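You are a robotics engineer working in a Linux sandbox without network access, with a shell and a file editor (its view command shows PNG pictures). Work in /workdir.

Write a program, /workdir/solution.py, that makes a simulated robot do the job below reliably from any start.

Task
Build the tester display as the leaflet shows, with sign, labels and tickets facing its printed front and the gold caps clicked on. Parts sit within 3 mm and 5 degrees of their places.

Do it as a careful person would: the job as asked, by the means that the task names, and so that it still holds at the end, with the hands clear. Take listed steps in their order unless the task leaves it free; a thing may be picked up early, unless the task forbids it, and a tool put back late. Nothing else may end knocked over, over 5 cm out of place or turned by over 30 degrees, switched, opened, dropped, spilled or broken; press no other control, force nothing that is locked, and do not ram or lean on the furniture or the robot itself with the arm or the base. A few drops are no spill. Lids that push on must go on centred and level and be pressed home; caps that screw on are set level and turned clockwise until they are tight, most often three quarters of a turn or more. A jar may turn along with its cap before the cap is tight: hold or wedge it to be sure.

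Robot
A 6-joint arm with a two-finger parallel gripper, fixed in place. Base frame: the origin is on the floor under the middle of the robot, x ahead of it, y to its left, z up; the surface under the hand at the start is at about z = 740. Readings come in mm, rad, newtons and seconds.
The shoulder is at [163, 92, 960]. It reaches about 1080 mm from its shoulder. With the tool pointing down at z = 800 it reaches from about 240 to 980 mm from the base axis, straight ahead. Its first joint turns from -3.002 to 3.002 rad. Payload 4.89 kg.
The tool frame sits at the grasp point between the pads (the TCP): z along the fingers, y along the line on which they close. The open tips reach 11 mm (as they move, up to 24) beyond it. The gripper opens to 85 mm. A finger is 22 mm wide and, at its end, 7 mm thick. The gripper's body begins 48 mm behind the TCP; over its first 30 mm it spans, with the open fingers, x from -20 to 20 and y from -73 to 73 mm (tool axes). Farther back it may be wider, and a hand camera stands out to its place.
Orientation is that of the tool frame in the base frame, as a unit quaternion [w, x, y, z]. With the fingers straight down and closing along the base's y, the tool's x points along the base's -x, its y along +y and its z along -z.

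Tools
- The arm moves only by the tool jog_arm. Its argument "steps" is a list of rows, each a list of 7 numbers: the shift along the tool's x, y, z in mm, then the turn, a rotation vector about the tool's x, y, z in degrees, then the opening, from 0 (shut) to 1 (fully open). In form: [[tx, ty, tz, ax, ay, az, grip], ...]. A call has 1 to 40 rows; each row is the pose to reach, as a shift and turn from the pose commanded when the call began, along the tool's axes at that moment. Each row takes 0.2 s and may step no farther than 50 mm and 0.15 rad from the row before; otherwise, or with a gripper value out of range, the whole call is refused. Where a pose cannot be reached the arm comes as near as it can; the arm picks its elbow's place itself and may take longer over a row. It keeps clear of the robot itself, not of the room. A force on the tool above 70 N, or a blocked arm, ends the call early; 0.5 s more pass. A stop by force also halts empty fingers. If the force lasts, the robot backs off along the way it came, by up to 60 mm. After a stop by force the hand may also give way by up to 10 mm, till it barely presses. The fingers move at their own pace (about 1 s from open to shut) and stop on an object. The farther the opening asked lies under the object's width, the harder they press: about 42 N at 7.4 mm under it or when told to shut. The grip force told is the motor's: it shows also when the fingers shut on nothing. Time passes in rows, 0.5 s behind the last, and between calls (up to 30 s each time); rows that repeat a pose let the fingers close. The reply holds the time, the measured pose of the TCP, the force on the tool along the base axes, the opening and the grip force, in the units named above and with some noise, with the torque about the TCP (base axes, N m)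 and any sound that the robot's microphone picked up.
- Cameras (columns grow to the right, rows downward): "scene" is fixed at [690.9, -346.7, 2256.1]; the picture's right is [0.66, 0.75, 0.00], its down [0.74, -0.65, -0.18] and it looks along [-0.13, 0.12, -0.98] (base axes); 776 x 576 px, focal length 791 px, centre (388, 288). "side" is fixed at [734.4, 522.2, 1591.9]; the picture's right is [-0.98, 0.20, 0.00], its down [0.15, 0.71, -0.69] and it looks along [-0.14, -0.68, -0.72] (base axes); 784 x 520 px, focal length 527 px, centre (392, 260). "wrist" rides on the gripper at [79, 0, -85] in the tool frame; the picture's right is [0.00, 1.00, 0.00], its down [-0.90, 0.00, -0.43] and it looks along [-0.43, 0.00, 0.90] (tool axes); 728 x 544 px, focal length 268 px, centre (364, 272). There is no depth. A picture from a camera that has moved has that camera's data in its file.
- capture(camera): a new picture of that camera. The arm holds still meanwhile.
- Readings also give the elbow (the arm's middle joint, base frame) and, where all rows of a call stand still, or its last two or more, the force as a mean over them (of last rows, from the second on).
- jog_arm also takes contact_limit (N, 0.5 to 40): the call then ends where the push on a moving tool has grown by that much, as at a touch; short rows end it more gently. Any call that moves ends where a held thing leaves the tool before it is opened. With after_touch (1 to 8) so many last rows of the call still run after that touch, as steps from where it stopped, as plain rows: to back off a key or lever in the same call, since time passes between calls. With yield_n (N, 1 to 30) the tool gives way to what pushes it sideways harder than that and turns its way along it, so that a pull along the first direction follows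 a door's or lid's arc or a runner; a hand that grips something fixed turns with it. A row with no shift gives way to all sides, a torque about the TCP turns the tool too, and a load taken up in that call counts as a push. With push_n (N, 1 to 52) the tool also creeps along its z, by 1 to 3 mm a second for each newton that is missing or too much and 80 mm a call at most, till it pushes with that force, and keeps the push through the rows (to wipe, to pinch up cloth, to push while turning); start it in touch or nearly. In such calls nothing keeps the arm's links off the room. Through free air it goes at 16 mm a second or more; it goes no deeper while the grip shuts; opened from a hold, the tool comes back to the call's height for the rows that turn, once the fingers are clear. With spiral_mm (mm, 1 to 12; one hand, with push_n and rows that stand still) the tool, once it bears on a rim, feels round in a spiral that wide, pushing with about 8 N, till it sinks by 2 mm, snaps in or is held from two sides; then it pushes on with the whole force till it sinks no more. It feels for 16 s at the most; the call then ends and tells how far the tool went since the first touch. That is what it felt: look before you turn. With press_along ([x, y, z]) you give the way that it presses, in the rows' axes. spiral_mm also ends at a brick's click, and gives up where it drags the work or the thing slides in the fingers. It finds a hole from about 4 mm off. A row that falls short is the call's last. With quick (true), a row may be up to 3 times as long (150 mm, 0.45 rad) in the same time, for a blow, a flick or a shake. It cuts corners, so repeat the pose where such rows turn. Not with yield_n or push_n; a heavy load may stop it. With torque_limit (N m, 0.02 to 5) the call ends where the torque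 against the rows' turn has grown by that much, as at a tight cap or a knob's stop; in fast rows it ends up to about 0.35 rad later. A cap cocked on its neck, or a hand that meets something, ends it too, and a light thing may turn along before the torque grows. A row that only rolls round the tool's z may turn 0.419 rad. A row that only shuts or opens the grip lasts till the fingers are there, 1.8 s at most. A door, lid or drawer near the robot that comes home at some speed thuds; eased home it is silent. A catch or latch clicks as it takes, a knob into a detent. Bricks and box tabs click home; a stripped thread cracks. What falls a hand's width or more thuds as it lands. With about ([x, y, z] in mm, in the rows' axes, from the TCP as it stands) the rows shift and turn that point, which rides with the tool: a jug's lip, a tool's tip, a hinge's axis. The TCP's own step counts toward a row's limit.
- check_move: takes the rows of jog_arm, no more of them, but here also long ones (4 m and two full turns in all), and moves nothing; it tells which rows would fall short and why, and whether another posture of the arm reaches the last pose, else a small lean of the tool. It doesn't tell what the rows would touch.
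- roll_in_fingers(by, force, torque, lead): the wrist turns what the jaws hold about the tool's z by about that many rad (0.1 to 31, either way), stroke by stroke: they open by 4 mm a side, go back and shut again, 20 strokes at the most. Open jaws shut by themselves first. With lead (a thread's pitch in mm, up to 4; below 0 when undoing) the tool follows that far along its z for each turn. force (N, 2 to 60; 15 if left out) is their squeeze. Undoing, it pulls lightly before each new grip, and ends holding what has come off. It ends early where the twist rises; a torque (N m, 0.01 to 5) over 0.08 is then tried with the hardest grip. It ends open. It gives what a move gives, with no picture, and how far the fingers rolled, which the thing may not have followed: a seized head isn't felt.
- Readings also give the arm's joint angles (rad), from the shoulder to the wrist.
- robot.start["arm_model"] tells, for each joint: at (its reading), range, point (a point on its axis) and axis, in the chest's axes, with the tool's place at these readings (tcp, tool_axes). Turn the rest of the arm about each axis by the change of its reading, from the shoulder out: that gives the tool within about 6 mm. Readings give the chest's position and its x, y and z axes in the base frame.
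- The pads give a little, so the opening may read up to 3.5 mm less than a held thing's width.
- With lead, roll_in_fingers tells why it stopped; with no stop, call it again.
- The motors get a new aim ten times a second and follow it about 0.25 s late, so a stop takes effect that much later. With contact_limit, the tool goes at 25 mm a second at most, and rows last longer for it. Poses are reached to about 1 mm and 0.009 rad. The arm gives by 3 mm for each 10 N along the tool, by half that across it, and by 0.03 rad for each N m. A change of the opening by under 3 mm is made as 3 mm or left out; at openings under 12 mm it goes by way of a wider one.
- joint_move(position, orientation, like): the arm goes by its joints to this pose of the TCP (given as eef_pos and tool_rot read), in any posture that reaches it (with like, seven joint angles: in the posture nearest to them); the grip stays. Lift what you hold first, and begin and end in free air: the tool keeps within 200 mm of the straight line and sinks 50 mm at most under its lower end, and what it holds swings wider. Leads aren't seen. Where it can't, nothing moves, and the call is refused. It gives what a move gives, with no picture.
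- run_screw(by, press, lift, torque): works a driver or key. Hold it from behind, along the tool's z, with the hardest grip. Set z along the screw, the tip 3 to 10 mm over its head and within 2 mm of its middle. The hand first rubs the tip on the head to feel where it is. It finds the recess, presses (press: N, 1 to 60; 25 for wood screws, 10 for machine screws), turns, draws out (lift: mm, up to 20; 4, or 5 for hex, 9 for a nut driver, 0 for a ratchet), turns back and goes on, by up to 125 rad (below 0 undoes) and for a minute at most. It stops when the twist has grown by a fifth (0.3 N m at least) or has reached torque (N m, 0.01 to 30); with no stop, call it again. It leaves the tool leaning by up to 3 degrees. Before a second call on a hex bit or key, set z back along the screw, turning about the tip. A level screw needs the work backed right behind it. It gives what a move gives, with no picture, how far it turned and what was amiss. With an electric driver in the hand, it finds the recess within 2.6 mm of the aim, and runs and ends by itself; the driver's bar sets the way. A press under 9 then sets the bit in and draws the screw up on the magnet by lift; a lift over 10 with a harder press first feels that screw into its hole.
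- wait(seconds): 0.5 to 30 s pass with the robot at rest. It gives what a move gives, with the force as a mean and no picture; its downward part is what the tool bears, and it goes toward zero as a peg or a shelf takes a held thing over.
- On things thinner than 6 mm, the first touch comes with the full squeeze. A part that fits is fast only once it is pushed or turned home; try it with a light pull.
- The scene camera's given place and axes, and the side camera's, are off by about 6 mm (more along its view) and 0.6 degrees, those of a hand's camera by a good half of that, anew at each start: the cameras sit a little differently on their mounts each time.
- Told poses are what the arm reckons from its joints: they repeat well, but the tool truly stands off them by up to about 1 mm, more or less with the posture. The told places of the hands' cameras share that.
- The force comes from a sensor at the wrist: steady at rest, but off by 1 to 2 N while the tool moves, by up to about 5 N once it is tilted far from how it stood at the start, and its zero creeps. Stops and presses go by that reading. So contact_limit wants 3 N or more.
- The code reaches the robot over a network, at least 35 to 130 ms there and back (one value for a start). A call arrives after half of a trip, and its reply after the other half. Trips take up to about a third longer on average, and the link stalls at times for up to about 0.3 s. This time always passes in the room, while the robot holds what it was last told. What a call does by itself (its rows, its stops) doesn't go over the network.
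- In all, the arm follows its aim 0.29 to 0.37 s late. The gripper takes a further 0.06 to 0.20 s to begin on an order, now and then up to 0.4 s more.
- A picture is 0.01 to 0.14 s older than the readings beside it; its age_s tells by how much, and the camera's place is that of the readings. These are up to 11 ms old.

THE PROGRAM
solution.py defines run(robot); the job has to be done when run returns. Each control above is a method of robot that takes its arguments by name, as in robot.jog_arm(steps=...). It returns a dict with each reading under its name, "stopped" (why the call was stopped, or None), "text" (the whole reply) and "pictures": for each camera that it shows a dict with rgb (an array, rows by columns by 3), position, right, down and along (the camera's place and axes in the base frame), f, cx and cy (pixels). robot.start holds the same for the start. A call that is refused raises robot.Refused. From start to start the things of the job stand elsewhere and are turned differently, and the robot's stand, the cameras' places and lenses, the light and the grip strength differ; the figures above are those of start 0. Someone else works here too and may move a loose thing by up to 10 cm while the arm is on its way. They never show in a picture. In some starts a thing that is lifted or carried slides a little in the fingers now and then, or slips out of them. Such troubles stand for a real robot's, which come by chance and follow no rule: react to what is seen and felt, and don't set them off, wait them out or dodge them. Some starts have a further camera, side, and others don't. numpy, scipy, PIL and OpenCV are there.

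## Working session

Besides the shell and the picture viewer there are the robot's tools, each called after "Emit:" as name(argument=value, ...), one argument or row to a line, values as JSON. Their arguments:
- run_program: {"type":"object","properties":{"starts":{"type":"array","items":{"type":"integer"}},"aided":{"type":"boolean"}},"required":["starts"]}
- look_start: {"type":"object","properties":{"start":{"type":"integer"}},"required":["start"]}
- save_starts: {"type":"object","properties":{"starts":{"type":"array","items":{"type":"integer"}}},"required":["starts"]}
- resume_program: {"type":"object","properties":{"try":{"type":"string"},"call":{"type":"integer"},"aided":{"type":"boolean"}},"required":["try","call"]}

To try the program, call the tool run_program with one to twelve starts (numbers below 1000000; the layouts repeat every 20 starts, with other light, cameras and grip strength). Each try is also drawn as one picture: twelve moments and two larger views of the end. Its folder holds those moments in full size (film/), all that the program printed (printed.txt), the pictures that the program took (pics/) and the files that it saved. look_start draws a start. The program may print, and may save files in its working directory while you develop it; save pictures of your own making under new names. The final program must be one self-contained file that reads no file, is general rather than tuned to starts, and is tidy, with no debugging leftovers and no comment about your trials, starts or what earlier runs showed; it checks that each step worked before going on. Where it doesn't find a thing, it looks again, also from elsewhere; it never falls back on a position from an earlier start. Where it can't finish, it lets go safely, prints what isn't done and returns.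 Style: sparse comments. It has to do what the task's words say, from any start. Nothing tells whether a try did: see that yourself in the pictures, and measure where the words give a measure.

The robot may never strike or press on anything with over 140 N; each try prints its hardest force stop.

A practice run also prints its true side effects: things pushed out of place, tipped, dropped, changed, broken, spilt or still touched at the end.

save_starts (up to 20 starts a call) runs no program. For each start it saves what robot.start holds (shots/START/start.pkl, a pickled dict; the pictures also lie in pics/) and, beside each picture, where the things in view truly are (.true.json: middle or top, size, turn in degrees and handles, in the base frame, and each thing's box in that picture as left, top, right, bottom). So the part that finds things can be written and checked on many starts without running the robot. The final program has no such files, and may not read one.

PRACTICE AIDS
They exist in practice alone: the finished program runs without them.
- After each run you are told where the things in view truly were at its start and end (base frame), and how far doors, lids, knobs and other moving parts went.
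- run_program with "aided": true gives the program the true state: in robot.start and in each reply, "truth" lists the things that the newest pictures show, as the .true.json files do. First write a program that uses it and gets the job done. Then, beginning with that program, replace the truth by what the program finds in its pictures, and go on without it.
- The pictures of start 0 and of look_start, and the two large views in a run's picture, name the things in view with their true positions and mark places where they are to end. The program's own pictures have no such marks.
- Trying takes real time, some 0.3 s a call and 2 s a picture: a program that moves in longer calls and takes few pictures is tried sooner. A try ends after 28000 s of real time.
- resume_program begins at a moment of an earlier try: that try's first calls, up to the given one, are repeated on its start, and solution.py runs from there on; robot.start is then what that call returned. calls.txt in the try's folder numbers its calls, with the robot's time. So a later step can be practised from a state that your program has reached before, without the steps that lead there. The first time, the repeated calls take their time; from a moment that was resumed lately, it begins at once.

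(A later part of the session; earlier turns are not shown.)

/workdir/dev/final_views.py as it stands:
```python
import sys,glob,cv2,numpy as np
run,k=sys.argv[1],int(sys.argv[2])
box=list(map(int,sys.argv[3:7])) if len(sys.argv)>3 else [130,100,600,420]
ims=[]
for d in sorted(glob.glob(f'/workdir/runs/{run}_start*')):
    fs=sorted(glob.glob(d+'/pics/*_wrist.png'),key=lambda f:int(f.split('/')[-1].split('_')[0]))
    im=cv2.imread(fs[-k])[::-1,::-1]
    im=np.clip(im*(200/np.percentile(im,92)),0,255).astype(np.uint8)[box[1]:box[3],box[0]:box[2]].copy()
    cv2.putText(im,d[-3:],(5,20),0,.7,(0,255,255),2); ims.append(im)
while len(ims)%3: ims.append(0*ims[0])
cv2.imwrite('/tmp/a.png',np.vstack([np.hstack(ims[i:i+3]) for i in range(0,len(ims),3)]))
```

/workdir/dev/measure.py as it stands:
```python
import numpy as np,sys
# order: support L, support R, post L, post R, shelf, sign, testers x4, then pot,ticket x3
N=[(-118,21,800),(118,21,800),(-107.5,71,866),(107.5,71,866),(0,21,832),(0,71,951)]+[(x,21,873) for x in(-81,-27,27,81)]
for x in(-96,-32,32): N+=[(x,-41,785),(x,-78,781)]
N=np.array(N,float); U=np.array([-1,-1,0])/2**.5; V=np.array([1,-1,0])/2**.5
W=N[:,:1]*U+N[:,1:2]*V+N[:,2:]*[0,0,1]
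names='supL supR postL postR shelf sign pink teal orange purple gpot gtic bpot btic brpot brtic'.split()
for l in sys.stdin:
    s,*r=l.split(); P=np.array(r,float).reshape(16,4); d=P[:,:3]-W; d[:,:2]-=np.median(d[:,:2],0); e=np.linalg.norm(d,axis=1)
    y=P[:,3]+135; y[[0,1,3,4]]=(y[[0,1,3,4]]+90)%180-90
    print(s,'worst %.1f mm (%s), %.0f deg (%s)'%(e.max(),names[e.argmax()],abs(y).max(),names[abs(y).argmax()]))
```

Emit:
run_program(
  starts=[324,325,326,327,328,329,330,331,332,333,334,335],
  aided=false,
)

```text
start 324: the program ran to its end; ended at 893 s after 506 calls; force stops 0; side effects: none; picture: runs/060_start324/film.png
truly, at the start (base frame, mm): shelf support middle [892.0, -34.0, 796.0], turned -135.0 degrees; grooved post middle [960.0, -101.0, 862.0], turned -135.0 degrees; shelf support middle [850.0, -76.0, 796.0], turned -135.0 degrees; grooved post middle [917.0, -144.0, 862.0], turned -135.0 degrees; display shelf middle [622.0, -285.0, 758.0], turned -129.0 degrees; header sign middle [979.0, -255.0, 797.0], turned -135.0 degrees; pink tester middle [525.0, -699.0, 793.0], turned -127.0 degrees; teal tester middle [600.0, -607.0, 793.0], turned -101.0 degrees; orange tester middle [479.0, -745.0, 793.0], turned -120.0 degrees; purple tester middle [571.0, -653.0, 793.0], turned -141.0 degrees; green cream pot middle [433.0, -656.0, 767.0], turned -128.0 degrees; green name ticket middle [373.0, -504.0, 767.0], turned -135.0 degrees; blue cream pot middle [665.0, -651.0, 763.0], turned -78.0 degrees; blue name ticket middle [320.0, -557.0, 767.0], turned -135.0 degrees; brown cream pot middle [489.0, -600.0, 767.0], turned -129.0 degrees; brown name ticket middle [426.0, -451.0, 767.0], turned -135.0 degrees
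truly, at the end (base frame, mm): shelf support middle [822.0, -355.0, 800.0], turned -135.0 degrees; grooved post middle [698.0, -550.0, 866.0], turned 45.0 degrees; shelf support middle [655.0, -522.0, 800.0], turned -135.0 degrees; grooved post middle [850.0, -397.0, 866.0], turned -135.0 degrees; display shelf middle [739.0, -439.0, 832.0], turned -135.0 degrees; header sign middle [773.0, -473.0, 951.0], turned -135.0 degrees; pink tester middle [796.0, -382.0, 873.0], turned -135.0 degrees; teal tester middle [758.0, -421.0, 873.0], turned -137.0 degrees; orange tester middle [719.0, -459.0, 873.0], turned -134.0 degrees; purple tester middle [682.0, -497.0, 873.0], turned -136.0 degrees; green cream pot middle [763.0, -327.0, 785.0], turned -136.0 degrees; green name ticket middle [736.0, -300.0, 781.0], turned -134.0 degrees; blue cream pot middle [717.0, -371.0, 785.0], turned -135.0 degrees; blue name ticket middle [691.0, -346.0, 781.0], turned -134.0 degrees; brown cream pot middle [672.0, -417.0, 785.0], turned -136.0 degrees; brown name ticket middle [645.0, -391.0, 781.0], turned -134.0 degrees
At the orange tester: a move stopped (stopped in row 5: the held thing left the tool; the co.
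The display is built.

start 325: the program ran to its end; ended at 869 s after 497 calls; force stops 0; side effects: none; picture: runs/060_start325/film.png
truly, at the start (base frame, mm): shelf support middle [822.0, -34.0, 796.0], turned -135.0 degrees; grooved post middle [889.0, -101.0, 862.0], turned -135.0 degrees; shelf support middle [779.0, -77.0, 796.0], turned -135.0 degrees; grooved post middle [846.0, -144.0, 862.0], turned -135.0 degrees; display shelf middle [532.0, -303.0, 758.0], turned -134.0 degrees; header sign middle [908.0, -255.0, 797.0], turned -135.0 degrees; pink tester middle [454.0, -699.0, 793.0], turned -127.0 degrees; teal tester middle [558.0, -617.0, 793.0], turned -64.0 degrees; orange tester middle [408.0, -745.0, 793.0], turned -120.0 degrees; purple tester middle [500.0, -653.0, 793.0], turned -141.0 degrees; green cream pot middle [362.0, -656.0, 767.0], turned -128.0 degrees; green name ticket middle [302.0, -504.0, 767.0], turned -135.0 degrees; blue cream pot middle [434.0, -501.0, 767.0], turned -141.0 degrees; blue name ticket middle [249.0, -557.0, 767.0], turned -135.0 degrees; brown cream pot middle [429.0, -623.0, 767.0], turned -85.0 degrees; brown name ticket middle [355.0, -451.0, 767.0], turned -135.0 degrees
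truly, at the end (base frame, mm): shelf support middle [751.0, -355.0, 800.0], turned -135.0 degrees; grooved post middle [779.0, -398.0, 866.0], turned -135.0 degrees; shelf support middle [584.0, -522.0, 800.0], turned -135.0 degrees; grooved post middle [626.0, -550.0, 866.0], turned 45.0 degrees; display shelf middle [667.0, -439.0, 832.0], turned -135.0 degrees; header sign middle [703.0, -473.0, 951.0], turned -135.0 degrees; pink tester middle [725.0, -382.0, 873.0], turned -135.0 degrees; teal tester middle [686.0, -420.0, 873.0], turned -136.0 degrees; orange tester middle [648.0, -458.0, 873.0], turned -135.0 degrees; purple tester middle [610.0, -496.0, 873.0], turned -135.0 degrees; green cream pot middle [691.0, -327.0, 785.0], turned -135.0 degrees; green name ticket middle [665.0, -301.0, 781.0], turned -134.0 degrees; blue cream pot middle [646.0, -372.0, 785.0], turned -135.0 degrees; blue name ticket middle [620.0, -346.0, 781.0], turned -134.0 degrees; brown cream pot middle [601.0, -418.0, 785.0], turned -136.0 degrees; brown name ticket middle [575.0, -391.0, 781.0], turned -134.0 degrees
At the shelf: the shelf isn't where it was.
The display is built.

start 326: the program ran to its end; ended at 867 s after 478 calls; force stops 0; side effects: none; picture: runs/060_start326/film.png
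truly, at the start (base frame, mm): shelf support middle [963.0, 107.0, 796.0], turned -135.0 degrees; grooved post middle [1030.0, 40.0, 862.0], turned -135.0 degrees; shelf support middle [921.0, 65.0, 796.0], turned -135.0 degrees; grooved post middle [988.0, -2.0, 862.0], turned -135.0 degrees; display shelf middle [673.0, -161.0, 758.0], turned -133.0 degrees; header sign middle [1050.0, -113.0, 797.0], turned -135.0 degrees; pink tester middle [595.0, -557.0, 793.0], turned -127.0 degrees; teal tester middle [710.0, -467.0, 793.0], turned 153.0 degrees; orange tester middle [549.0, -603.0, 793.0], turned -120.0 degrees; purple tester middle [641.0, -511.0, 793.0], turned -141.0 degrees; green cream pot middle [517.0, -535.0, 767.0], turned 131.0 degrees; green name ticket middle [443.0, -363.0, 767.0], turned -135.0 degrees; blue cream pot middle [590.0, -349.0, 767.0], turned 9.0 degrees; blue name ticket middle [390.0, -416.0, 767.0], turned -135.0 degrees; brown cream pot middle [498.0, -438.0, 767.0], turned 47.0 degrees; brown name ticket middle [496.0, -310.0, 767.0], turned -135.0 degrees
truly, at the end (base frame, mm): shelf support middle [892.0, -214.0, 800.0], turned -135.0 degrees; grooved post middle [768.0, -408.0, 866.0], turned 45.0 degrees; shelf support middle [726.0, -381.0, 800.0], turned -135.0 degrees; grooved post middle [921.0, -256.0, 866.0], turned -135.0 degrees; display shelf middle [809.0, -298.0, 832.0], turned -135.0 degrees; header sign middle [844.0, -333.0, 951.0], turned -135.0 degrees; pink tester middle [867.0, -241.0, 873.0], turned -135.0 degrees; teal tester middle [828.0, -279.0, 873.0], turned -135.0 degrees; orange tester middle [791.0, -318.0, 873.0], turned -134.0 degrees; purple tester middle [752.0, -356.0, 873.0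], turned -134.0 degrees; green cream pot middle [832.0, -186.0, 785.0], turned -135.0 degrees; green name ticket middle [806.0, -159.0, 781.0], turned -134.0 degrees; blue cream pot middle [787.0, -231.0, 785.0], turned -136.0 degrees; blue name ticket middle [761.0, -205.0, 781.0], turned -134.0 degrees; brown cream pot middle [742.0, -275.0, 785.0], turned -135.0 degrees; brown name ticket middle [716.0, -250.0, 781.0], turned -134.0 degrees
At the steel cup: the steel cup isn't where it was.
The display is built.

start 327: the program ran to its end; ended at 843 s after 495 calls; force stops 0; side effects: none; picture: runs/060_start327/film.png
truly, at the start (base frame, mm): shelf support middle [822.0, 107.0, 796.0], turned -135.0 degrees; grooved post middle [889.0, 40.0, 862.0], turned -135.0 degrees; shelf support middle [779.0, 65.0, 796.0], turned -135.0 degrees; grooved post middle [846.0, -2.0, 862.0], turned -135.0 degrees; display shelf middle [467.0, -172.0, 758.0], turned -129.0 degrees; header sign middle [908.0, -113.0, 797.0], turned -135.0 degrees; pink tester middle [454.0, -557.0, 793.0], turned -127.0 degrees; teal tester middle [525.0, -468.0, 793.0], turned 140.0 degrees; orange tester middle [408.0, -603.0, 793.0], turned -120.0 degrees; purple tester middle [500.0, -511.0, 793.0], turned -141.0 degrees; green cream pot middle [399.0, -501.0, 767.0], turned 81.0 degrees; green name ticket middle [302.0, -363.0, 767.0], turned -135.0 degrees; blue cream pot middle [486.0, -426.0, 767.0], turned -67.0 degrees; blue name ticket middle [249.0, -416.0, 767.0], turned -135.0 degrees; brown cream pot middle [339.0, -422.0, 767.0], turned -93.0 degrees; brown name ticket middle [355.0, -310.0, 767.0], turned -135.0 degrees
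truly, at the end (base frame, mm): shelf support middle [751.0, -213.0, 800.0], turned -135.0 degrees; grooved post middle [779.0, -256.0, 866.0], turned -135.0 degrees; shelf support middle [584.0, -381.0, 800.0], turned -135.0 degrees; grooved post middle [627.0, -408.0, 866.0], turned 45.0 degrees; display shelf middle [668.0, -297.0, 832.0], turned -135.0 degrees; header sign middle [703.0, -332.0, 951.0], turned -135.0 degrees; pink tester middle [725.0, -240.0, 873.0], turned -134.0 degrees; teal tester middle [687.0, -277.0, 873.0], turned -134.0 degrees; orange tester middle [649.0, -316.0, 873.0], turned -135.0 degrees; purple tester middle [612.0, -354.0, 873.0], turned -135.0 degrees; green cream pot middle [691.0, -185.0, 785.0], turned -136.0 degrees; green name ticket middle [665.0, -159.0, 781.0], turned -134.0 degrees; blue cream pot middle [647.0, -231.0, 785.0], turned -135.0 degrees; blue name ticket middle [620.0, -204.0, 781.0], turned -134.0 degrees; brown cream pot middle [600.0, -276.0, 785.0], turned -135.0 degrees; brown name ticket middle [575.0, -249.0, 781.0], turned -134.0 degrees
At the green pot: the green pot isn't where it was.
The display is built.

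start 328: the program ran to its end; ended at 865 s after 514 calls; force stops 0; side effects: none; picture: runs/060_start328/film.png
truly, at the start (base frame, mm): shelf support middle [963.0, 107.0, 796.0], turned -135.0 degrees; grooved post middle [1030.0, 40.0, 862.0], turned -135.0 degrees; shelf support middle [921.0, 65.0, 796.0], turned -135.0 degrees; grooved post middle [988.0, -2.0, 862.0], turned -135.0 degrees; display shelf middle [661.0, -190.0, 758.0], turned -144.0 degrees; header sign middle [1049.0, -114.0, 797.0], turned -135.0 degrees; pink tester middle [595.0, -557.0, 793.0], turned -127.0 degrees; teal tester middle [687.0, -465.0, 793.0], turned -147.0 degrees; orange tester middle [534.0, -602.0, 793.0], turned -154.0 degrees; purple tester middle [641.0, -511.0, 793.0], turned -141.0 degrees; green cream pot middle [470.0, -424.0, 767.0], turned -124.0 degrees; green name ticket middle [443.0, -363.0, 767.0], turned -135.0 degrees; blue cream pot middle [410.0, -478.0, 767.0], turned -104.0 degrees; blue name ticket middle [390.0, -416.0, 767.0], turned -135.0 degrees; brown cream pot middle [579.0, -421.0, 767.0], turned -33.0 degrees; brown name ticket middle [496.0, -310.0, 767.0], turned -135.0 degrees
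truly, at the end (base frame, mm): shelf support middle [892.0, -214.0, 800.0], turned -135.0 degrees; grooved post middle [768.0, -408.0, 866.0], turned 45.0 degrees; shelf support middle [726.0, -381.0, 800.0], turned -135.0 degrees; grooved post middle [920.0, -257.0, 866.0], turned -135.0 degrees; display shelf middle [809.0, -298.0, 832.0], turned -135.0 degrees; header sign middle [844.0, -332.0, 951.0], turned -135.0 degrees; pink tester middle [867.0, -240.0, 873.0], turned -133.0 degrees; teal tester middle [828.0, -279.0, 873.0], turned -133.0 degrees; orange tester middle [790.0, -317.0, 873.0], turned -135.0 degrees; purple tester middle [752.0, -355.0, 873.0], turned -136.0 degrees; green cream pot middle [832.0, -186.0, 785.0], turned -135.0 degrees; green name ticket middle [806.0, -160.0, 781.0], turned -134.0 degrees; blue cream pot middle [788.0, -231.0, 785.0], turned -135.0 degrees; blue name ticket middle [761.0, -205.0, 781.0], turned -134.0 degrees; brown cream pot middle [742.0, -276.0, 785.0], turned -135.0 degrees; brown name ticket middle [716.0, -250.0, 781.0], turned -134.0 degrees
At the purple tester: the brown pot isn't where it was.
The display is built.

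start 329: the program ran to its end; ended at 800 s after 470 calls; force stops 0; side effects: none; picture: runs/060_start329/film.png
truly, at the start (base frame, mm): shelf support middle [963.0, 107.0, 796.0], turned -135.0 degrees; grooved post middle [1030.0, 40.0, 862.0], turned -135.0 degrees; shelf support middle [921.0, 65.0, 796.0], turned -135.0 degrees; grooved post middle [988.0, -2.0, 862.0], turned -135.0 degrees; display shelf middle [706.0, -152.0, 758.0], turned 53.0 degrees; header sign middle [1050.0, -113.0, 797.0], turned -135.0 degrees; pink tester middle [579.0, -547.0, 793.0], turned 122.0 degrees; teal tester middle [687.0, -465.0, 793.0], turned -147.0 degrees; orange tester middle [549.0, -603.0, 793.0], turned -120.0 degrees; purple tester middle [641.0, -511.0, 793.0], turned -141.0 degrees; green cream pot middle [471.0, -420.0, 767.0], turned 153.0 degrees; green name ticket middle [443.0, -363.0, 767.0], turned -135.0 degrees; blue cream pot middle [600.0, -368.0, 767.0], turned -45.0 degrees; blue name ticket middle [390.0, -416.0, 767.0], turned -135.0 degrees; brown cream pot middle [582.0, -446.0, 767.0], turned 178.0 degrees; brown name ticket middle [496.0, -310.0, 767.0], turned -135.0 degrees
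truly, at the end (base frame, mm): shelf support middle [892.0, -213.0, 800.0], turned -135.0 degrees; grooved post middle [768.0, -408.0, 866.0], turned 45.0 degrees; shelf support middle [725.0, -380.0, 800.0], turned -135.0 degrees; grooved post middle [920.0, -256.0, 866.0], turned -135.0 degrees; display shelf middle [809.0, -297.0, 832.0], turned 45.0 degrees; header sign middle [844.0, -333.0, 951.0], turned -135.0 degrees; pink tester middle [866.0, -239.0, 873.0], turned -134.0 degrees; teal tester middle [828.0, -277.0, 873.0], turned -136.0 degrees; orange tester middle [790.0, -316.0, 873.0], turned -136.0 degrees; purple tester middle [752.0, -355.0, 873.0], turned -136.0 degrees; green cream pot middle [833.0, -185.0, 785.0], turned -135.0 degrees; green name ticket middle [807.0, -159.0, 781.0], turned -134.0 degrees; blue cream pot middle [788.0, -230.0, 785.0], turned -135.0 degrees; blue name ticket middle [762.0, -204.0, 781.0], turned -134.0 degrees; brown cream pot middle [742.0, -275.0, 785.0], turned -135.0 degrees; brown name ticket middle [716.0, -250.0, 781.0], turned -134.0 degrees
The display is built.

start 330: the program ran to its end; ended at 876 s after 488 calls; force stops 0; side effects: none; picture: runs/060_start330/film.png
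truly, at the start (base frame, mm): shelf support middle [857.0, 72.0, 796.0], turned -135.0 degrees; grooved post middle [924.0, 5.0, 862.0], turned -135.0 degrees; shelf support middle [815.0, 30.0, 796.0], turned -135.0 degrees; grooved post middle [882.0, -37.0, 862.0], turned -135.0 degrees; display shelf middle [567.0, -197.0, 758.0], turned -133.0 degrees; header sign middle [943.0, -149.0, 797.0], turned -135.0 degrees; pink tester middle [489.0, -593.0, 793.0], turned -127.0 degrees; teal tester middle [581.0, -501.0, 793.0], turned -147.0 degrees; orange tester middle [450.0, -634.0, 793.0], turned 47.0 degrees; purple tester middle [530.0, -555.0, 793.0], turned -105.0 degrees; green cream pot middle [397.0, -550.0, 767.0], turned -128.0 degrees; green name ticket middle [337.0, -398.0, 767.0], turned -135.0 degrees; blue cream pot middle [430.0, -366.0, 767.0], turned 20.0 degrees; blue name ticket middle [284.0, -451.0, 767.0], turned -135.0 degrees; brown cream pot middle [373.0, -466.0, 767.0], turned -139.0 degrees; brown name ticket middle [390.0, -345.0, 767.0], turned -135.0 degrees
truly, at the end (base frame, mm): shelf support middle [787.0, -249.0, 800.0], turned -135.0 degrees; grooved post middle [814.0, -292.0, 866.0], turned -134.0 degrees; shelf support middle [619.0, -416.0, 800.0], turned -135.0 degrees; grooved post middle [662.0, -444.0, 866.0], turned 45.0 degrees; display shelf middle [703.0, -333.0, 832.0], turned -135.0 degrees; header sign middle [738.0, -367.0, 951.0], turned -135.0 degrees; pink tester middle [760.0, -276.0, 873.0], turned -136.0 degrees; teal tester middle [722.0, -314.0, 873.0], turned -135.0 degrees; orange tester middle [684.0, -352.0, 873.0], turned -133.0 degrees; purple tester middle [646.0, -390.0, 873.0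], turned -135.0 degrees; green cream pot middle [727.0, -221.0, 785.0], turned -136.0 degrees; green name ticket middle [701.0, -195.0, 781.0], turned -134.0 degrees; blue cream pot middle [681.0, -265.0, 785.0], turned -135.0 degrees; blue name ticket middle [656.0, -239.0, 781.0], turned -134.0 degrees; brown cream pot middle [636.0, -311.0, 785.0], turned -135.0 degrees; brown name ticket middle [610.0, -285.0, 781.0], turned -134.0 degrees
At the blue pot: the blue pot isn't where it was.
The display is built.

start 331: the program ran to its end; ended at 806 s after 449 calls; force stops 0; side effects: none; picture: runs/060_start331/film.png
truly, at the start (base frame, mm): shelf support middle [786.0, 72.0, 796.0], turned -135.0 degrees; grooved post middle [853.0, 5.0, 862.0], turned -135.0 degrees; shelf support middle [744.0, 30.0, 796.0], turned -135.0 degrees; grooved post middle [811.0, -37.0, 862.0], turned -135.0 degrees; display shelf middle [520.0, -173.0, 758.0], turned 47.0 degrees; header sign middle [873.0, -149.0, 797.0], turned -135.0 degrees; pink tester middle [419.0, -593.0, 793.0], turned -127.0 degrees; teal tester middle [511.0, -501.0, 793.0], turned -147.0 degrees; orange tester middle [373.0, -639.0, 793.0], turned -120.0 degrees; purple tester middle [478.0, -542.0, 793.0], turned 120.0 degrees; green cream pot middle [354.0, -572.0, 767.0], turned -10.0 degrees; green name ticket middle [267.0, -398.0, 767.0], turned -135.0 degrees; blue cream pot middle [436.0, -441.0, 767.0], turned -131.0 degrees; blue name ticket middle [214.0, -451.0, 767.0], turned -135.0 degrees; brown cream pot middle [264.0, -476.0, 767.0], turned 35.0 degrees; brown name ticket middle [320.0, -345.0, 767.0], turned -135.0 degrees
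truly, at the end (base frame, mm): shelf support middle [716.0, -249.0, 800.0], turned -135.0 degrees; grooved post middle [744.0, -292.0, 866.0], turned -135.0 degrees; shelf support middle [549.0, -416.0, 800.0], turned -135.0 degrees; grooved post middle [592.0, -444.0, 866.0], turned 46.0 degrees; display shelf middle [632.0, -333.0, 832.0], turned 45.0 degrees; header sign middle [667.0, -368.0, 951.0], turned -135.0 degrees; pink tester middle [690.0, -275.0, 873.0], turned -135.0 degrees; teal tester middle [652.0, -314.0, 873.0], turned -136.0 degrees; orange tester middle [613.0, -353.0, 873.0], turned -134.0 degrees; purple tester middle [575.0, -391.0, 873.0], turned -134.0 degrees; green cream pot middle [656.0, -222.0, 785.0], turned -135.0 degrees; green name ticket middle [630.0, -194.0, 781.0], turned -134.0 degrees; blue cream pot middle [610.0, -266.0, 785.0], turned -135.0 degrees; blue name ticket middle [585.0, -240.0, 781.0], turned -134.0 degrees; brown cream pot middle [565.0, -311.0, 785.0], turned -134.0 degrees; brown name ticket middle [539.0, -285.0, 781.0], turned -134.0 degrees
The display is built.

start 332: the program ran to its end; ended at 836 s after 473 calls; force stops 0; side effects: none; picture: runs/060_start332/film.png
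truly, at the start (base frame, mm): shelf support middle [786.0, 1.0, 796.0], turned -135.0 degrees; grooved post middle [853.0, -66.0, 862.0], turned -135.0 degrees; shelf support middle [744.0, -41.0, 796.0], turned -135.0 degrees; grooved post middle [811.0, -108.0, 862.0], turned -135.0 degrees; display shelf middle [481.0, -300.0, 758.0], turned -147.0 degrees; header sign middle [873.0, -219.0, 797.0], turned -135.0 degrees; pink tester middle [419.0, -663.0, 793.0], turned -127.0 degrees; teal tester middle [511.0, -571.0, 793.0], turned -147.0 degrees; orange tester middle [373.0, -709.0, 793.0], turned -120.0 degrees; purple tester middle [465.0, -617.0, 793.0], turned -141.0 degrees; green cream pot middle [349.0, -653.0, 767.0], turned -148.0 degrees; green name ticket middle [267.0, -469.0, 767.0], turned -135.0 degrees; blue cream pot middle [366.0, -448.0, 767.0], turned 127.0 degrees; blue name ticket middle [214.0, -522.0, 767.0], turned -135.0 degrees; brown cream pot middle [312.0, -499.0, 767.0], turned -45.0 degrees; brown name ticket middle [320.0, -416.0, 767.0], turned -135.0 degrees
truly, at the end (base frame, mm): shelf support middle [716.0, -320.0, 800.0], turned -135.0 degrees; grooved post middle [743.0, -363.0, 866.0], turned -135.0 degrees; shelf support middle [549.0, -486.0, 800.0], turned -135.0 degrees; grooved post middle [591.0, -514.0, 866.0], turned 45.0 degrees; display shelf middle [632.0, -403.0, 832.0], turned -135.0 degrees; header sign middle [667.0, -439.0, 951.0], turned -135.0 degrees; pink tester middle [690.0, -346.0, 873.0], turned -135.0 degrees; teal tester middle [652.0, -384.0, 873.0], turned -134.0 degrees; orange tester middle [614.0, -422.0, 873.0], turned -136.0 degrees; purple tester middle [575.0, -460.0,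 873.0], turned -135.0 degrees; green cream pot middle [656.0, -291.0, 785.0], turned -136.0 degrees; green name ticket middle [630.0, -265.0, 781.0], turned -134.0 degrees; blue cream pot middle [611.0, -336.0, 785.0], turned -136.0 degrees; blue name ticket middle [585.0, -310.0, 781.0], turned -134.0 degrees; brown cream pot middle [566.0, -382.0, 785.0], turned -136.0 degrees; brown name ticket middle [540.0, -355.0, 781.0], turned -134.0 degrees
At the blue pot: the green ticket isn't where it was.
The display is built.

start 333: the program ran to its end; ended at 885 s after 476 calls; force stops 0; side effects: none; picture: runs/060_start333/film.png
truly, at the start (base frame, mm): shelf support middle [786.0, 72.0, 796.0], turned -135.0 degrees; grooved post middle [853.0, 5.0, 862.0], turned -135.0 degrees; shelf support middle [744.0, 30.0, 796.0], turned -135.0 degrees; grooved post middle [811.0, -37.0, 862.0], turned -135.0 degrees; display shelf middle [513.0, -168.0, 758.0], turned -156.0 degrees; header sign middle [873.0, -149.0, 797.0], turned -135.0 degrees; pink tester middle [414.0, -604.0, 793.0], turned 82.0 degrees; teal tester middle [511.0, -501.0, 793.0], turned -147.0 degrees; orange tester middle [373.0, -639.0, 793.0], turned -120.0 degrees; purple tester middle [465.0, -547.0, 793.0], turned -141.0 degrees; green cream pot middle [354.0, -401.0, 767.0], turned 142.0 degrees; green name ticket middle [267.0, -398.0, 767.0], turned -135.0 degrees; blue cream pot middle [464.0, -651.0, 762.0], turned 15.0 degrees; blue name ticket middle [214.0, -451.0, 767.0], turned -135.0 degrees; brown cream pot middle [311.0, -474.0, 767.0], turned -129.0 degrees; brown name ticket middle [320.0, -345.0, 767.0], turned -135.0 degrees
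truly, at the end (base frame, mm): shelf support middle [716.0, -249.0, 800.0], turned -135.0 degrees; grooved post middle [744.0, -292.0, 866.0], turned -135.0 degrees; shelf support middle [549.0, -416.0, 800.0], turned -135.0 degrees; grooved post middle [591.0, -443.0, 866.0], turned 45.0 degrees; display shelf middle [632.0, -333.0, 832.0], turned -135.0 degrees; header sign middle [668.0, -368.0, 951.0], turned -135.0 degrees; pink tester middle [690.0, -276.0, 873.0], turned -135.0 degrees; teal tester middle [652.0, -314.0, 873.0], turned -135.0 degrees; orange tester middle [614.0, -353.0, 873.0], turned -134.0 degrees; purple tester middle [575.0, -391.0, 873.0], turned -135.0 degrees; green cream pot middle [656.0, -221.0, 785.0], turned -135.0 degrees; green name ticket middle [630.0, -194.0, 781.0], turned -134.0 degrees; blue cream pot middle [612.0, -266.0, 785.0], turned -135.0 degrees; blue name ticket middle [585.0, -240.0, 781.0], turned -134.0 degrees; brown cream pot middle [566.0, -311.0, 785.0], turned -135.0 degrees; brown name ticket middle [540.0, -285.0, 781.0], turned -134.0 degrees
At the blue pot: the blue pot isn't where it was.
The display is built.

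start 334: the program ran to its end; ended at 1353 s after 633 calls; force stops 0; side effects: none; picture: runs/060_start334/film.png
truly, at the start (base frame, mm): shelf support middle [892.0, 107.0, 796.0], turned -135.0 degrees; grooved post middle [960.0, 40.0, 862.0], turned -135.0 degrees; shelf support middle [850.0, 65.0, 796.0], turned -135.0 degrees; grooved post middle [917.0, -2.0, 862.0], turned -135.0 degrees; display shelf middle [602.0, -161.0, 758.0], turned -133.0 degrees; header sign middle [979.0, -113.0, 797.0], turned -135.0 degrees; pink tester middle [508.0, -561.0, 793.0], turned 125.0 degrees; teal tester middle [617.0, -465.0, 793.0], turned -147.0 degrees; orange tester middle [479.0, -603.0, 793.0], turned -120.0 degrees; purple tester middle [571.0, -511.0, 793.0], turned -141.0 degrees; green cream pot middle [371.0, -418.0, 767.0], turned 135.0 degrees; green name ticket middle [373.0, -363.0, 767.0], turned -135.0 degrees; blue cream pot middle [542.0, -405.0, 767.0], turned -131.0 degrees; blue name ticket middle [320.0, -416.0, 767.0], turned -135.0 degrees; brown cream pot middle [507.0, -470.0, 767.0], turned 44.0 degrees; brown name ticket middle [426.0, -310.0, 767.0], turned -135.0 degrees
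truly, at the end (base frame, mm): shelf support middle [822.0, -214.0, 800.0], turned -135.0 degrees; grooved post middle [850.0, -256.0, 866.0], turned -135.0 degrees; shelf support middle [655.0, -381.0, 800.0], turned -135.0 degrees; grooved post middle [698.0, -408.0, 866.0], turned 44.0 degrees; display shelf middle [739.0, -297.0, 832.0], turned -135.0 degrees; header sign middle [773.0, -332.0, 951.0], turned -135.0 degrees; pink tester middle [797.0, -241.0, 873.0], turned -136.0 degrees; teal tester middle [759.0, -279.0, 873.0], turned -135.0 degrees; orange tester middle [721.0, -317.0, 873.0], turned -135.0 degrees; purple tester middle [682.0, -355.0, 873.0], turned -135.0 degrees; green cream pot middle [763.0, -186.0, 785.0], turned -136.0 degrees; green name ticket middle [736.0, -159.0, 781.0], turned -134.0 degrees; blue cream pot middle [718.0, -230.0, 785.0], turned -136.0 degrees; blue name ticket middle [691.0, -204.0, 781.0], turned -134.0 degrees; brown cream pot middle [673.0, -276.0, 785.0], turned -135.0 degrees; brown name ticket middle [646.0, -249.0, 781.0], turned -134.0 degrees
At the sign: a move stopped (stopped in row 9: the held thing left the tool; the co.
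At the left cap: the left cap isn't where it was.
At the teal tester: a move stopped (stopped in row 6: the held thing left the tool; the co.
The display is built.

start 335: the program ran to its end; ended at 818 s after 476 calls; force stops 0; side effects: none; picture: runs/060_start335/film.png
truly, at the start (base frame, mm): shelf support middle [786.0, 72.0, 796.0], turned -135.0 degrees; grooved post middle [853.0, 5.0, 862.0], turned -135.0 degrees; shelf support middle [744.0, 30.0, 796.0], turned -135.0 degrees; grooved post middle [811.0, -37.0, 862.0], turned -135.0 degrees; display shelf middle [496.0, -197.0, 758.0], turned -134.0 degrees; header sign middle [873.0, -149.0, 797.0], turned -135.0 degrees; pink tester middle [419.0, -593.0, 793.0], turned -127.0 degrees; teal tester middle [519.0, -511.0, 793.0], turned 146.0 degrees; orange tester middle [375.0, -658.0, 793.0], turned -170.0 degrees; purple tester middle [465.0, -547.0, 793.0], turned -141.0 degrees; green cream pot middle [279.0, -450.0, 767.0], turned 29.0 degrees; green name ticket middle [267.0, -398.0, 767.0], turned -135.0 degrees; blue cream pot middle [473.0, -640.0, 762.0], turned -43.0 degrees; blue name ticket middle [214.0, -451.0, 767.0], turned -135.0 degrees; brown cream pot middle [406.0, -513.0, 767.0], turned 176.0 degrees; brown name ticket middle [320.0, -345.0, 767.0], turned -135.0 degrees
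truly, at the end (base frame, mm): shelf support middle [549.0, -416.0, 800.0], turned -135.0 degrees; grooved post middle [744.0, -292.0, 866.0], turned -135.0 degrees; shelf support middle [715.0, -249.0, 800.0], turned -135.0 degrees; grooved post middle [592.0, -444.0, 866.0], turned 44.0 degrees; display shelf middle [633.0, -333.0, 832.0], turned -135.0 degrees; header sign middle [667.0, -368.0, 951.0], turned -135.0 degrees; pink tester middle [691.0, -275.0, 873.0], turned -135.0 degrees; teal tester middle [651.0, -314.0, 873.0], turned -136.0 degrees; orange tester middle [613.0, -353.0, 873.0], turned -135.0 degrees; purple tester middle [575.0, -391.0, 873.0], turned -135.0 degrees; green cream pot middle [656.0, -221.0, 785.0], turned -135.0 degrees; green name ticket middle [630.0, -194.0, 781.0], turned -134.0 degrees; blue cream pot middle [610.0, -266.0, 785.0], turned -135.0 degrees; blue name ticket middle [585.0, -239.0, 781.0], turned -134.0 degrees; brown cream pot middle [565.0, -311.0, 785.0], turned -135.0 degrees; brown name ticket middle [540.0, -285.0, 781.0], turned -134.0 degrees
The display is built.
```

```bash
cd /workdir; python3 dev/final_views.py 060 4 130 270 600 420; cp /tmp/a.png /tmp/b.png; python3 dev/final_views.py 060 3 130 200 600 470; python3 -c "
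import cv2,numpy as np
a,b=cv2.imread('/tmp/a.png'),cv2.imread('/tmp/b.png')
rows=[np.vstack([b[150*i:150*i+150],a[270*i:270*i+270]]) for i in range(4)]
cv2.imwrite('/tmp/c.png',cv2.resize(np.vstack(rows),None,fx=.85,fy=.85,interpolation=cv2.INTER_AREA))"; python3 dev/measure.py <<'E'
324 822 -355 800 -135 655 -522 800 -135 850 -397 866 -135 698 -550 866 45 739 -439 832 -135 773 -473 951 -135 796 -382 873 -135 758 -421 873 -137 719 -459 873 -134 682 -497 873 -136 763 -327 785 -136 736 -300 781 -134 717 -371 785 -135 691 -346 781 -134 672 -417 785 -136 645 -391 781 -134
325 751 -355 800 -135 584 -522 800 -135 779 -398 866 -135 626 -550 866 45 667 -439 832 -135 703 -473 951 -135 725 -382 873 -135 686 -420 873 -136 648 -458 873 -135 610 -496 873 -135 691 -327 785 -135 665 -301 781 -134 646 -372 785 -135 620 -346 781 -134 601 -418 785 -136 575 -391 781 -134
326 892 -214 800 -135 726 -381 800 -135 921 -256 866 -135 768 -408 866 45 809 -298 832 -135 844 -333 951 -135 867 -241 873 -135 828 -279 873 -135 791 -318 873 -134 752 -356 873 -134 832 -186 785 -135 806 -159 781 -134 787 -231 785 -136 761 -205 781 -134 742 -275 785 -135 716 -250 781 -134
327 751 -213 800 -135 584 -381 800 -135 779 -256 866 -135 627 -408 866 45 668 -297 832 -135 703 -332 951 -135 725 -240 873 -134 687 -277 873 -134 649 -316 873 -135 612 -354 873 -135 691 -185 785 -136 665 -159 781 -134 647 -231 785 -135 620 -204 781 -134 600 -276 785 -135 575 -249 781 -134
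328 892 -214 800 -135 726 -381 800 -135 920 -257 866 -135 768 -408 866 45 809 -298 832 -135 844 -332 951 -135 867 -240 873 -133 828 -279 873 -133 790 -317 873 -135 752 -355 873 -136 832 -186 785 -135 806 -160 781 -134 788 -231 785 -135 761 -205 781 -134 742 -276 785 -135 716 -250 781 -134
329 892 -213 800 -135 725 -380 800 -135 920 -256 866 -135 768 -408 866 45 809 -297 832 45 844 -333 951 -135 866 -239 873 -134 828 -277 873 -136 790 -316 873 -136 752 -355 873 -136 833 -185 785 -135 807 -159 781 -134 788 -230 785 -135 762 -204 781 -134 742 -275 785 -135 716 -250 781 -134
330 787 -249 800 -135 619 -416 800 -135 814 -292 866 -134 662 -444 866 45 703 -333 832 -135 738 -367 951 -135 760 -276 873 -136 722 -314 873 -135 684 -352 873 -133 646 -390 873 -135 727 -221 785 -136 701 -195 781 -134 681 -265 785 -135 656 -239 781 -134 636 -311 785 -135 610 -285 781 -134
331 716 -249 800 -135 549 -416 800 -135 744 -292 866 -135 592 -444 866 46 632 -333 832 45 667 -368 951 -135 690 -275 873 -135 652 -314 873 -136 613 -353 873 -134 575 -391 873 -134 656 -222 785 -135 630 -194 781 -134 610 -266 785 -135 585 -240 781 -134 565 -311 785 -134 539 -285 781 -134
332 716 -320 800 -135 549 -486 800 -135 743 -363 866 -135 591 -514 866 45 632 -403 832 -135 667 -439 951 -135 690 -346 873 -135 652 -384 873 -134 614 -422 873 -136 575 -460 873 -135 656 -291 785 -136 630 -265 781 -134 611 -336 785 -136 585 -310 781 -134 566 -382 785 -136 540 -355 781 -134
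333 716 -249 800 -135 549 -416 800 -135 744 -292 866 -135 591 -443 866 45 632 -333 832 -135 668 -368 951 -135 690 -276 873 -135 652 -314 873 -135 614 -353 873 -134 575 -391 873 -135 656 -221 785 -135 630 -194 781 -134 612 -266 785 -135 585 -240 781 -134 566 -311 785 -135 540 -285 781 -134
334 822 -214 800 -135 655 -381 800 -135 850 -256 866 -135 698 -408 866 44 739 -297 832 -135 773 -332 951 -135 797 -241 873 -136 759 -279 873 -135 721 -317 873 -135 682 -355 873 -135 763 -186 785 -136 736 -159 781 -134 718 -230 785 -136 691 -204 781 -134 673 -276 785 -135 646 -249 781 -134
335 715 -249 800 -135 549 -416 800 -135 744 -292 866 -135 592 -444 866 44 633 -333 832 -135 667 -368 951 -135 691 -275 873 -135 651 -314 873 -136 613 -353 873 -135 575 -391 873 -135 656 -221 785 -135 630 -194 781 -134 610 -266 785 -135 585 -239 781 -134 565 -311 785 -135 540 -285 781 -134
E
cmp solution.py runs/060_start334/solution.py && echo same file
echo "slip tries:"; grep -l "left the tool" runs/0{58,59,60}_*/printed.txt | wc -l; echo "slip events:"; cat runs/0{58,59,60}_*/printed.txt | grep -c "left the tool"; echo "noclick tries:"; grep -l "hasn't clicked" runs/0{58,59,60}_*/printed.txt | wc -l; echo "not where expected tries:"; grep -l "isn't where it was" runs/0{58,59,60}_*/printed.txt | wc -l; cat runs/0{58,59,60}_*/printed.txt | grep -vE "left the tool|hasn't clicked|isn't where it was" | sort | uniq -c
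```

```text
324 worst 1.5 mm (teal), 2 deg (teal)
325 worst 1.1 mm (sign), 1 deg (teal)
326 worst 1.9 mm (orange), 1 deg (orange)
327 worst 1.6 mm (purple), 1 deg (pink)
328 worst 1.1 mm (pink), 2 deg (pink)
329 worst 1.2 mm (purple), 1 deg (pink)
330 worst 1.3 mm (bpot), 2 deg (orange)
331 worst 1.3 mm (orange), 1 deg (postR)
332 worst 1.0 mm (postL), 1 deg (teal)
333 worst 1.4 mm (orange), 1 deg (orange)
334 worst 1.5 mm (orange), 1 deg (postR)
335 worst 1.6 mm (pink), 1 deg (postR)
same file
slip tries:
7
slip events:
11
noclick tries:
7
not where expected tries:
22
     36 The display is built.
```

View /tmp/c.png

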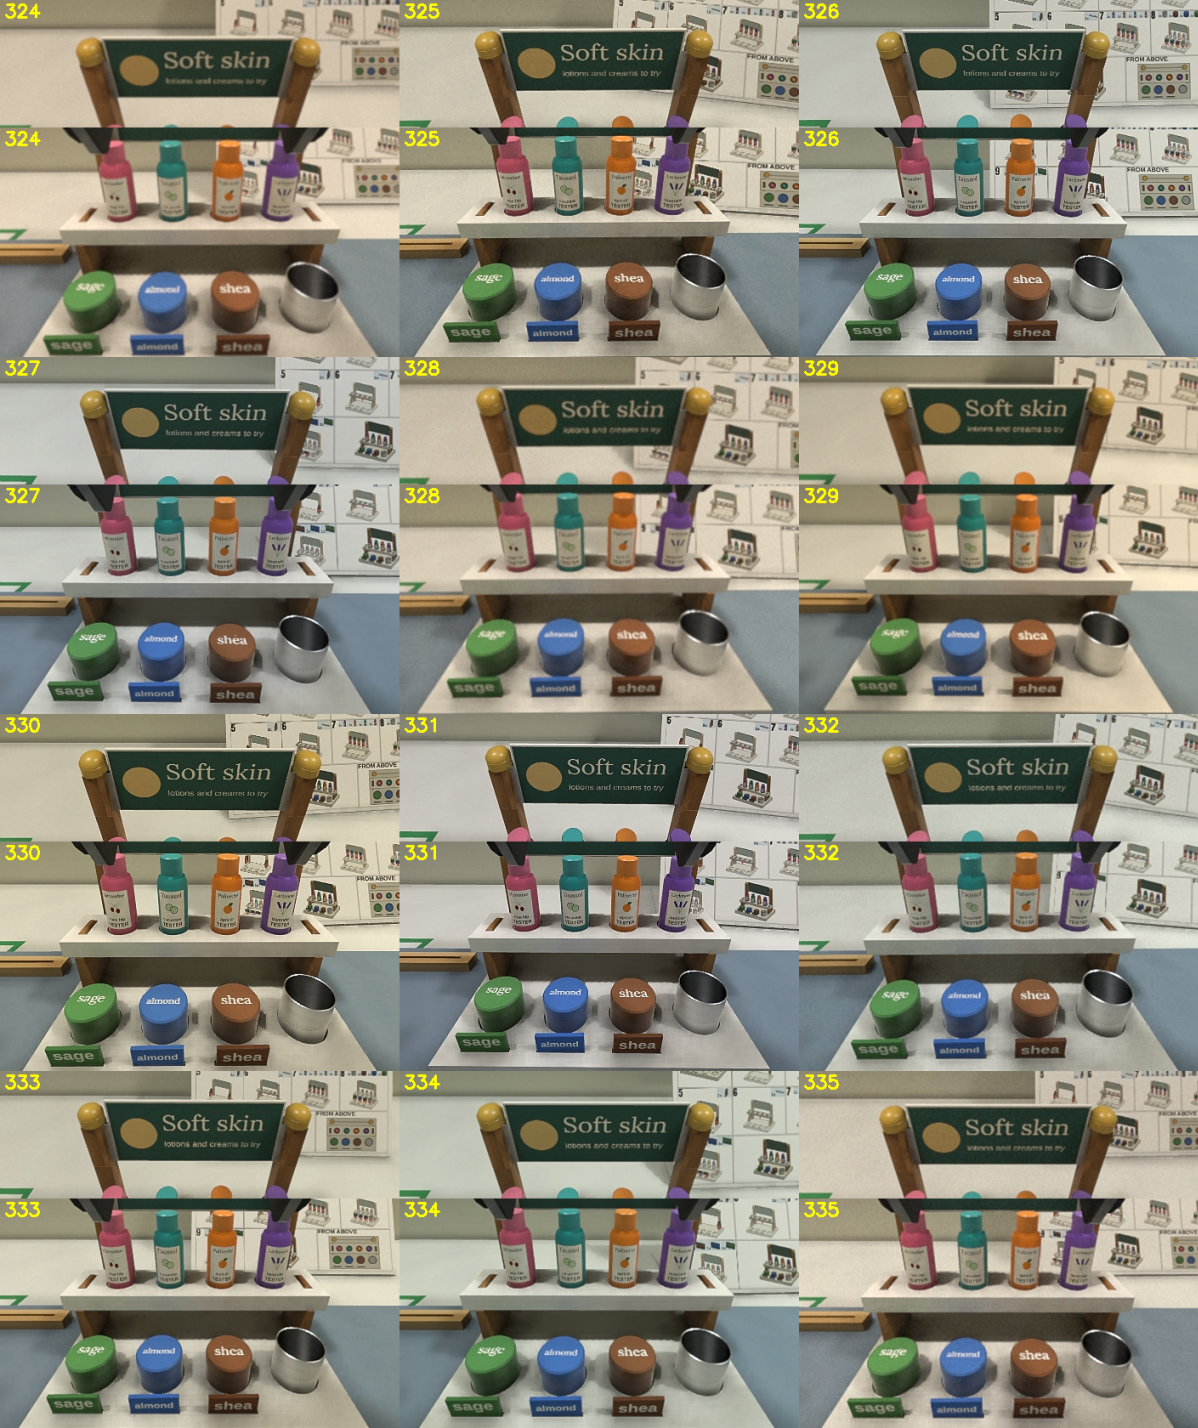

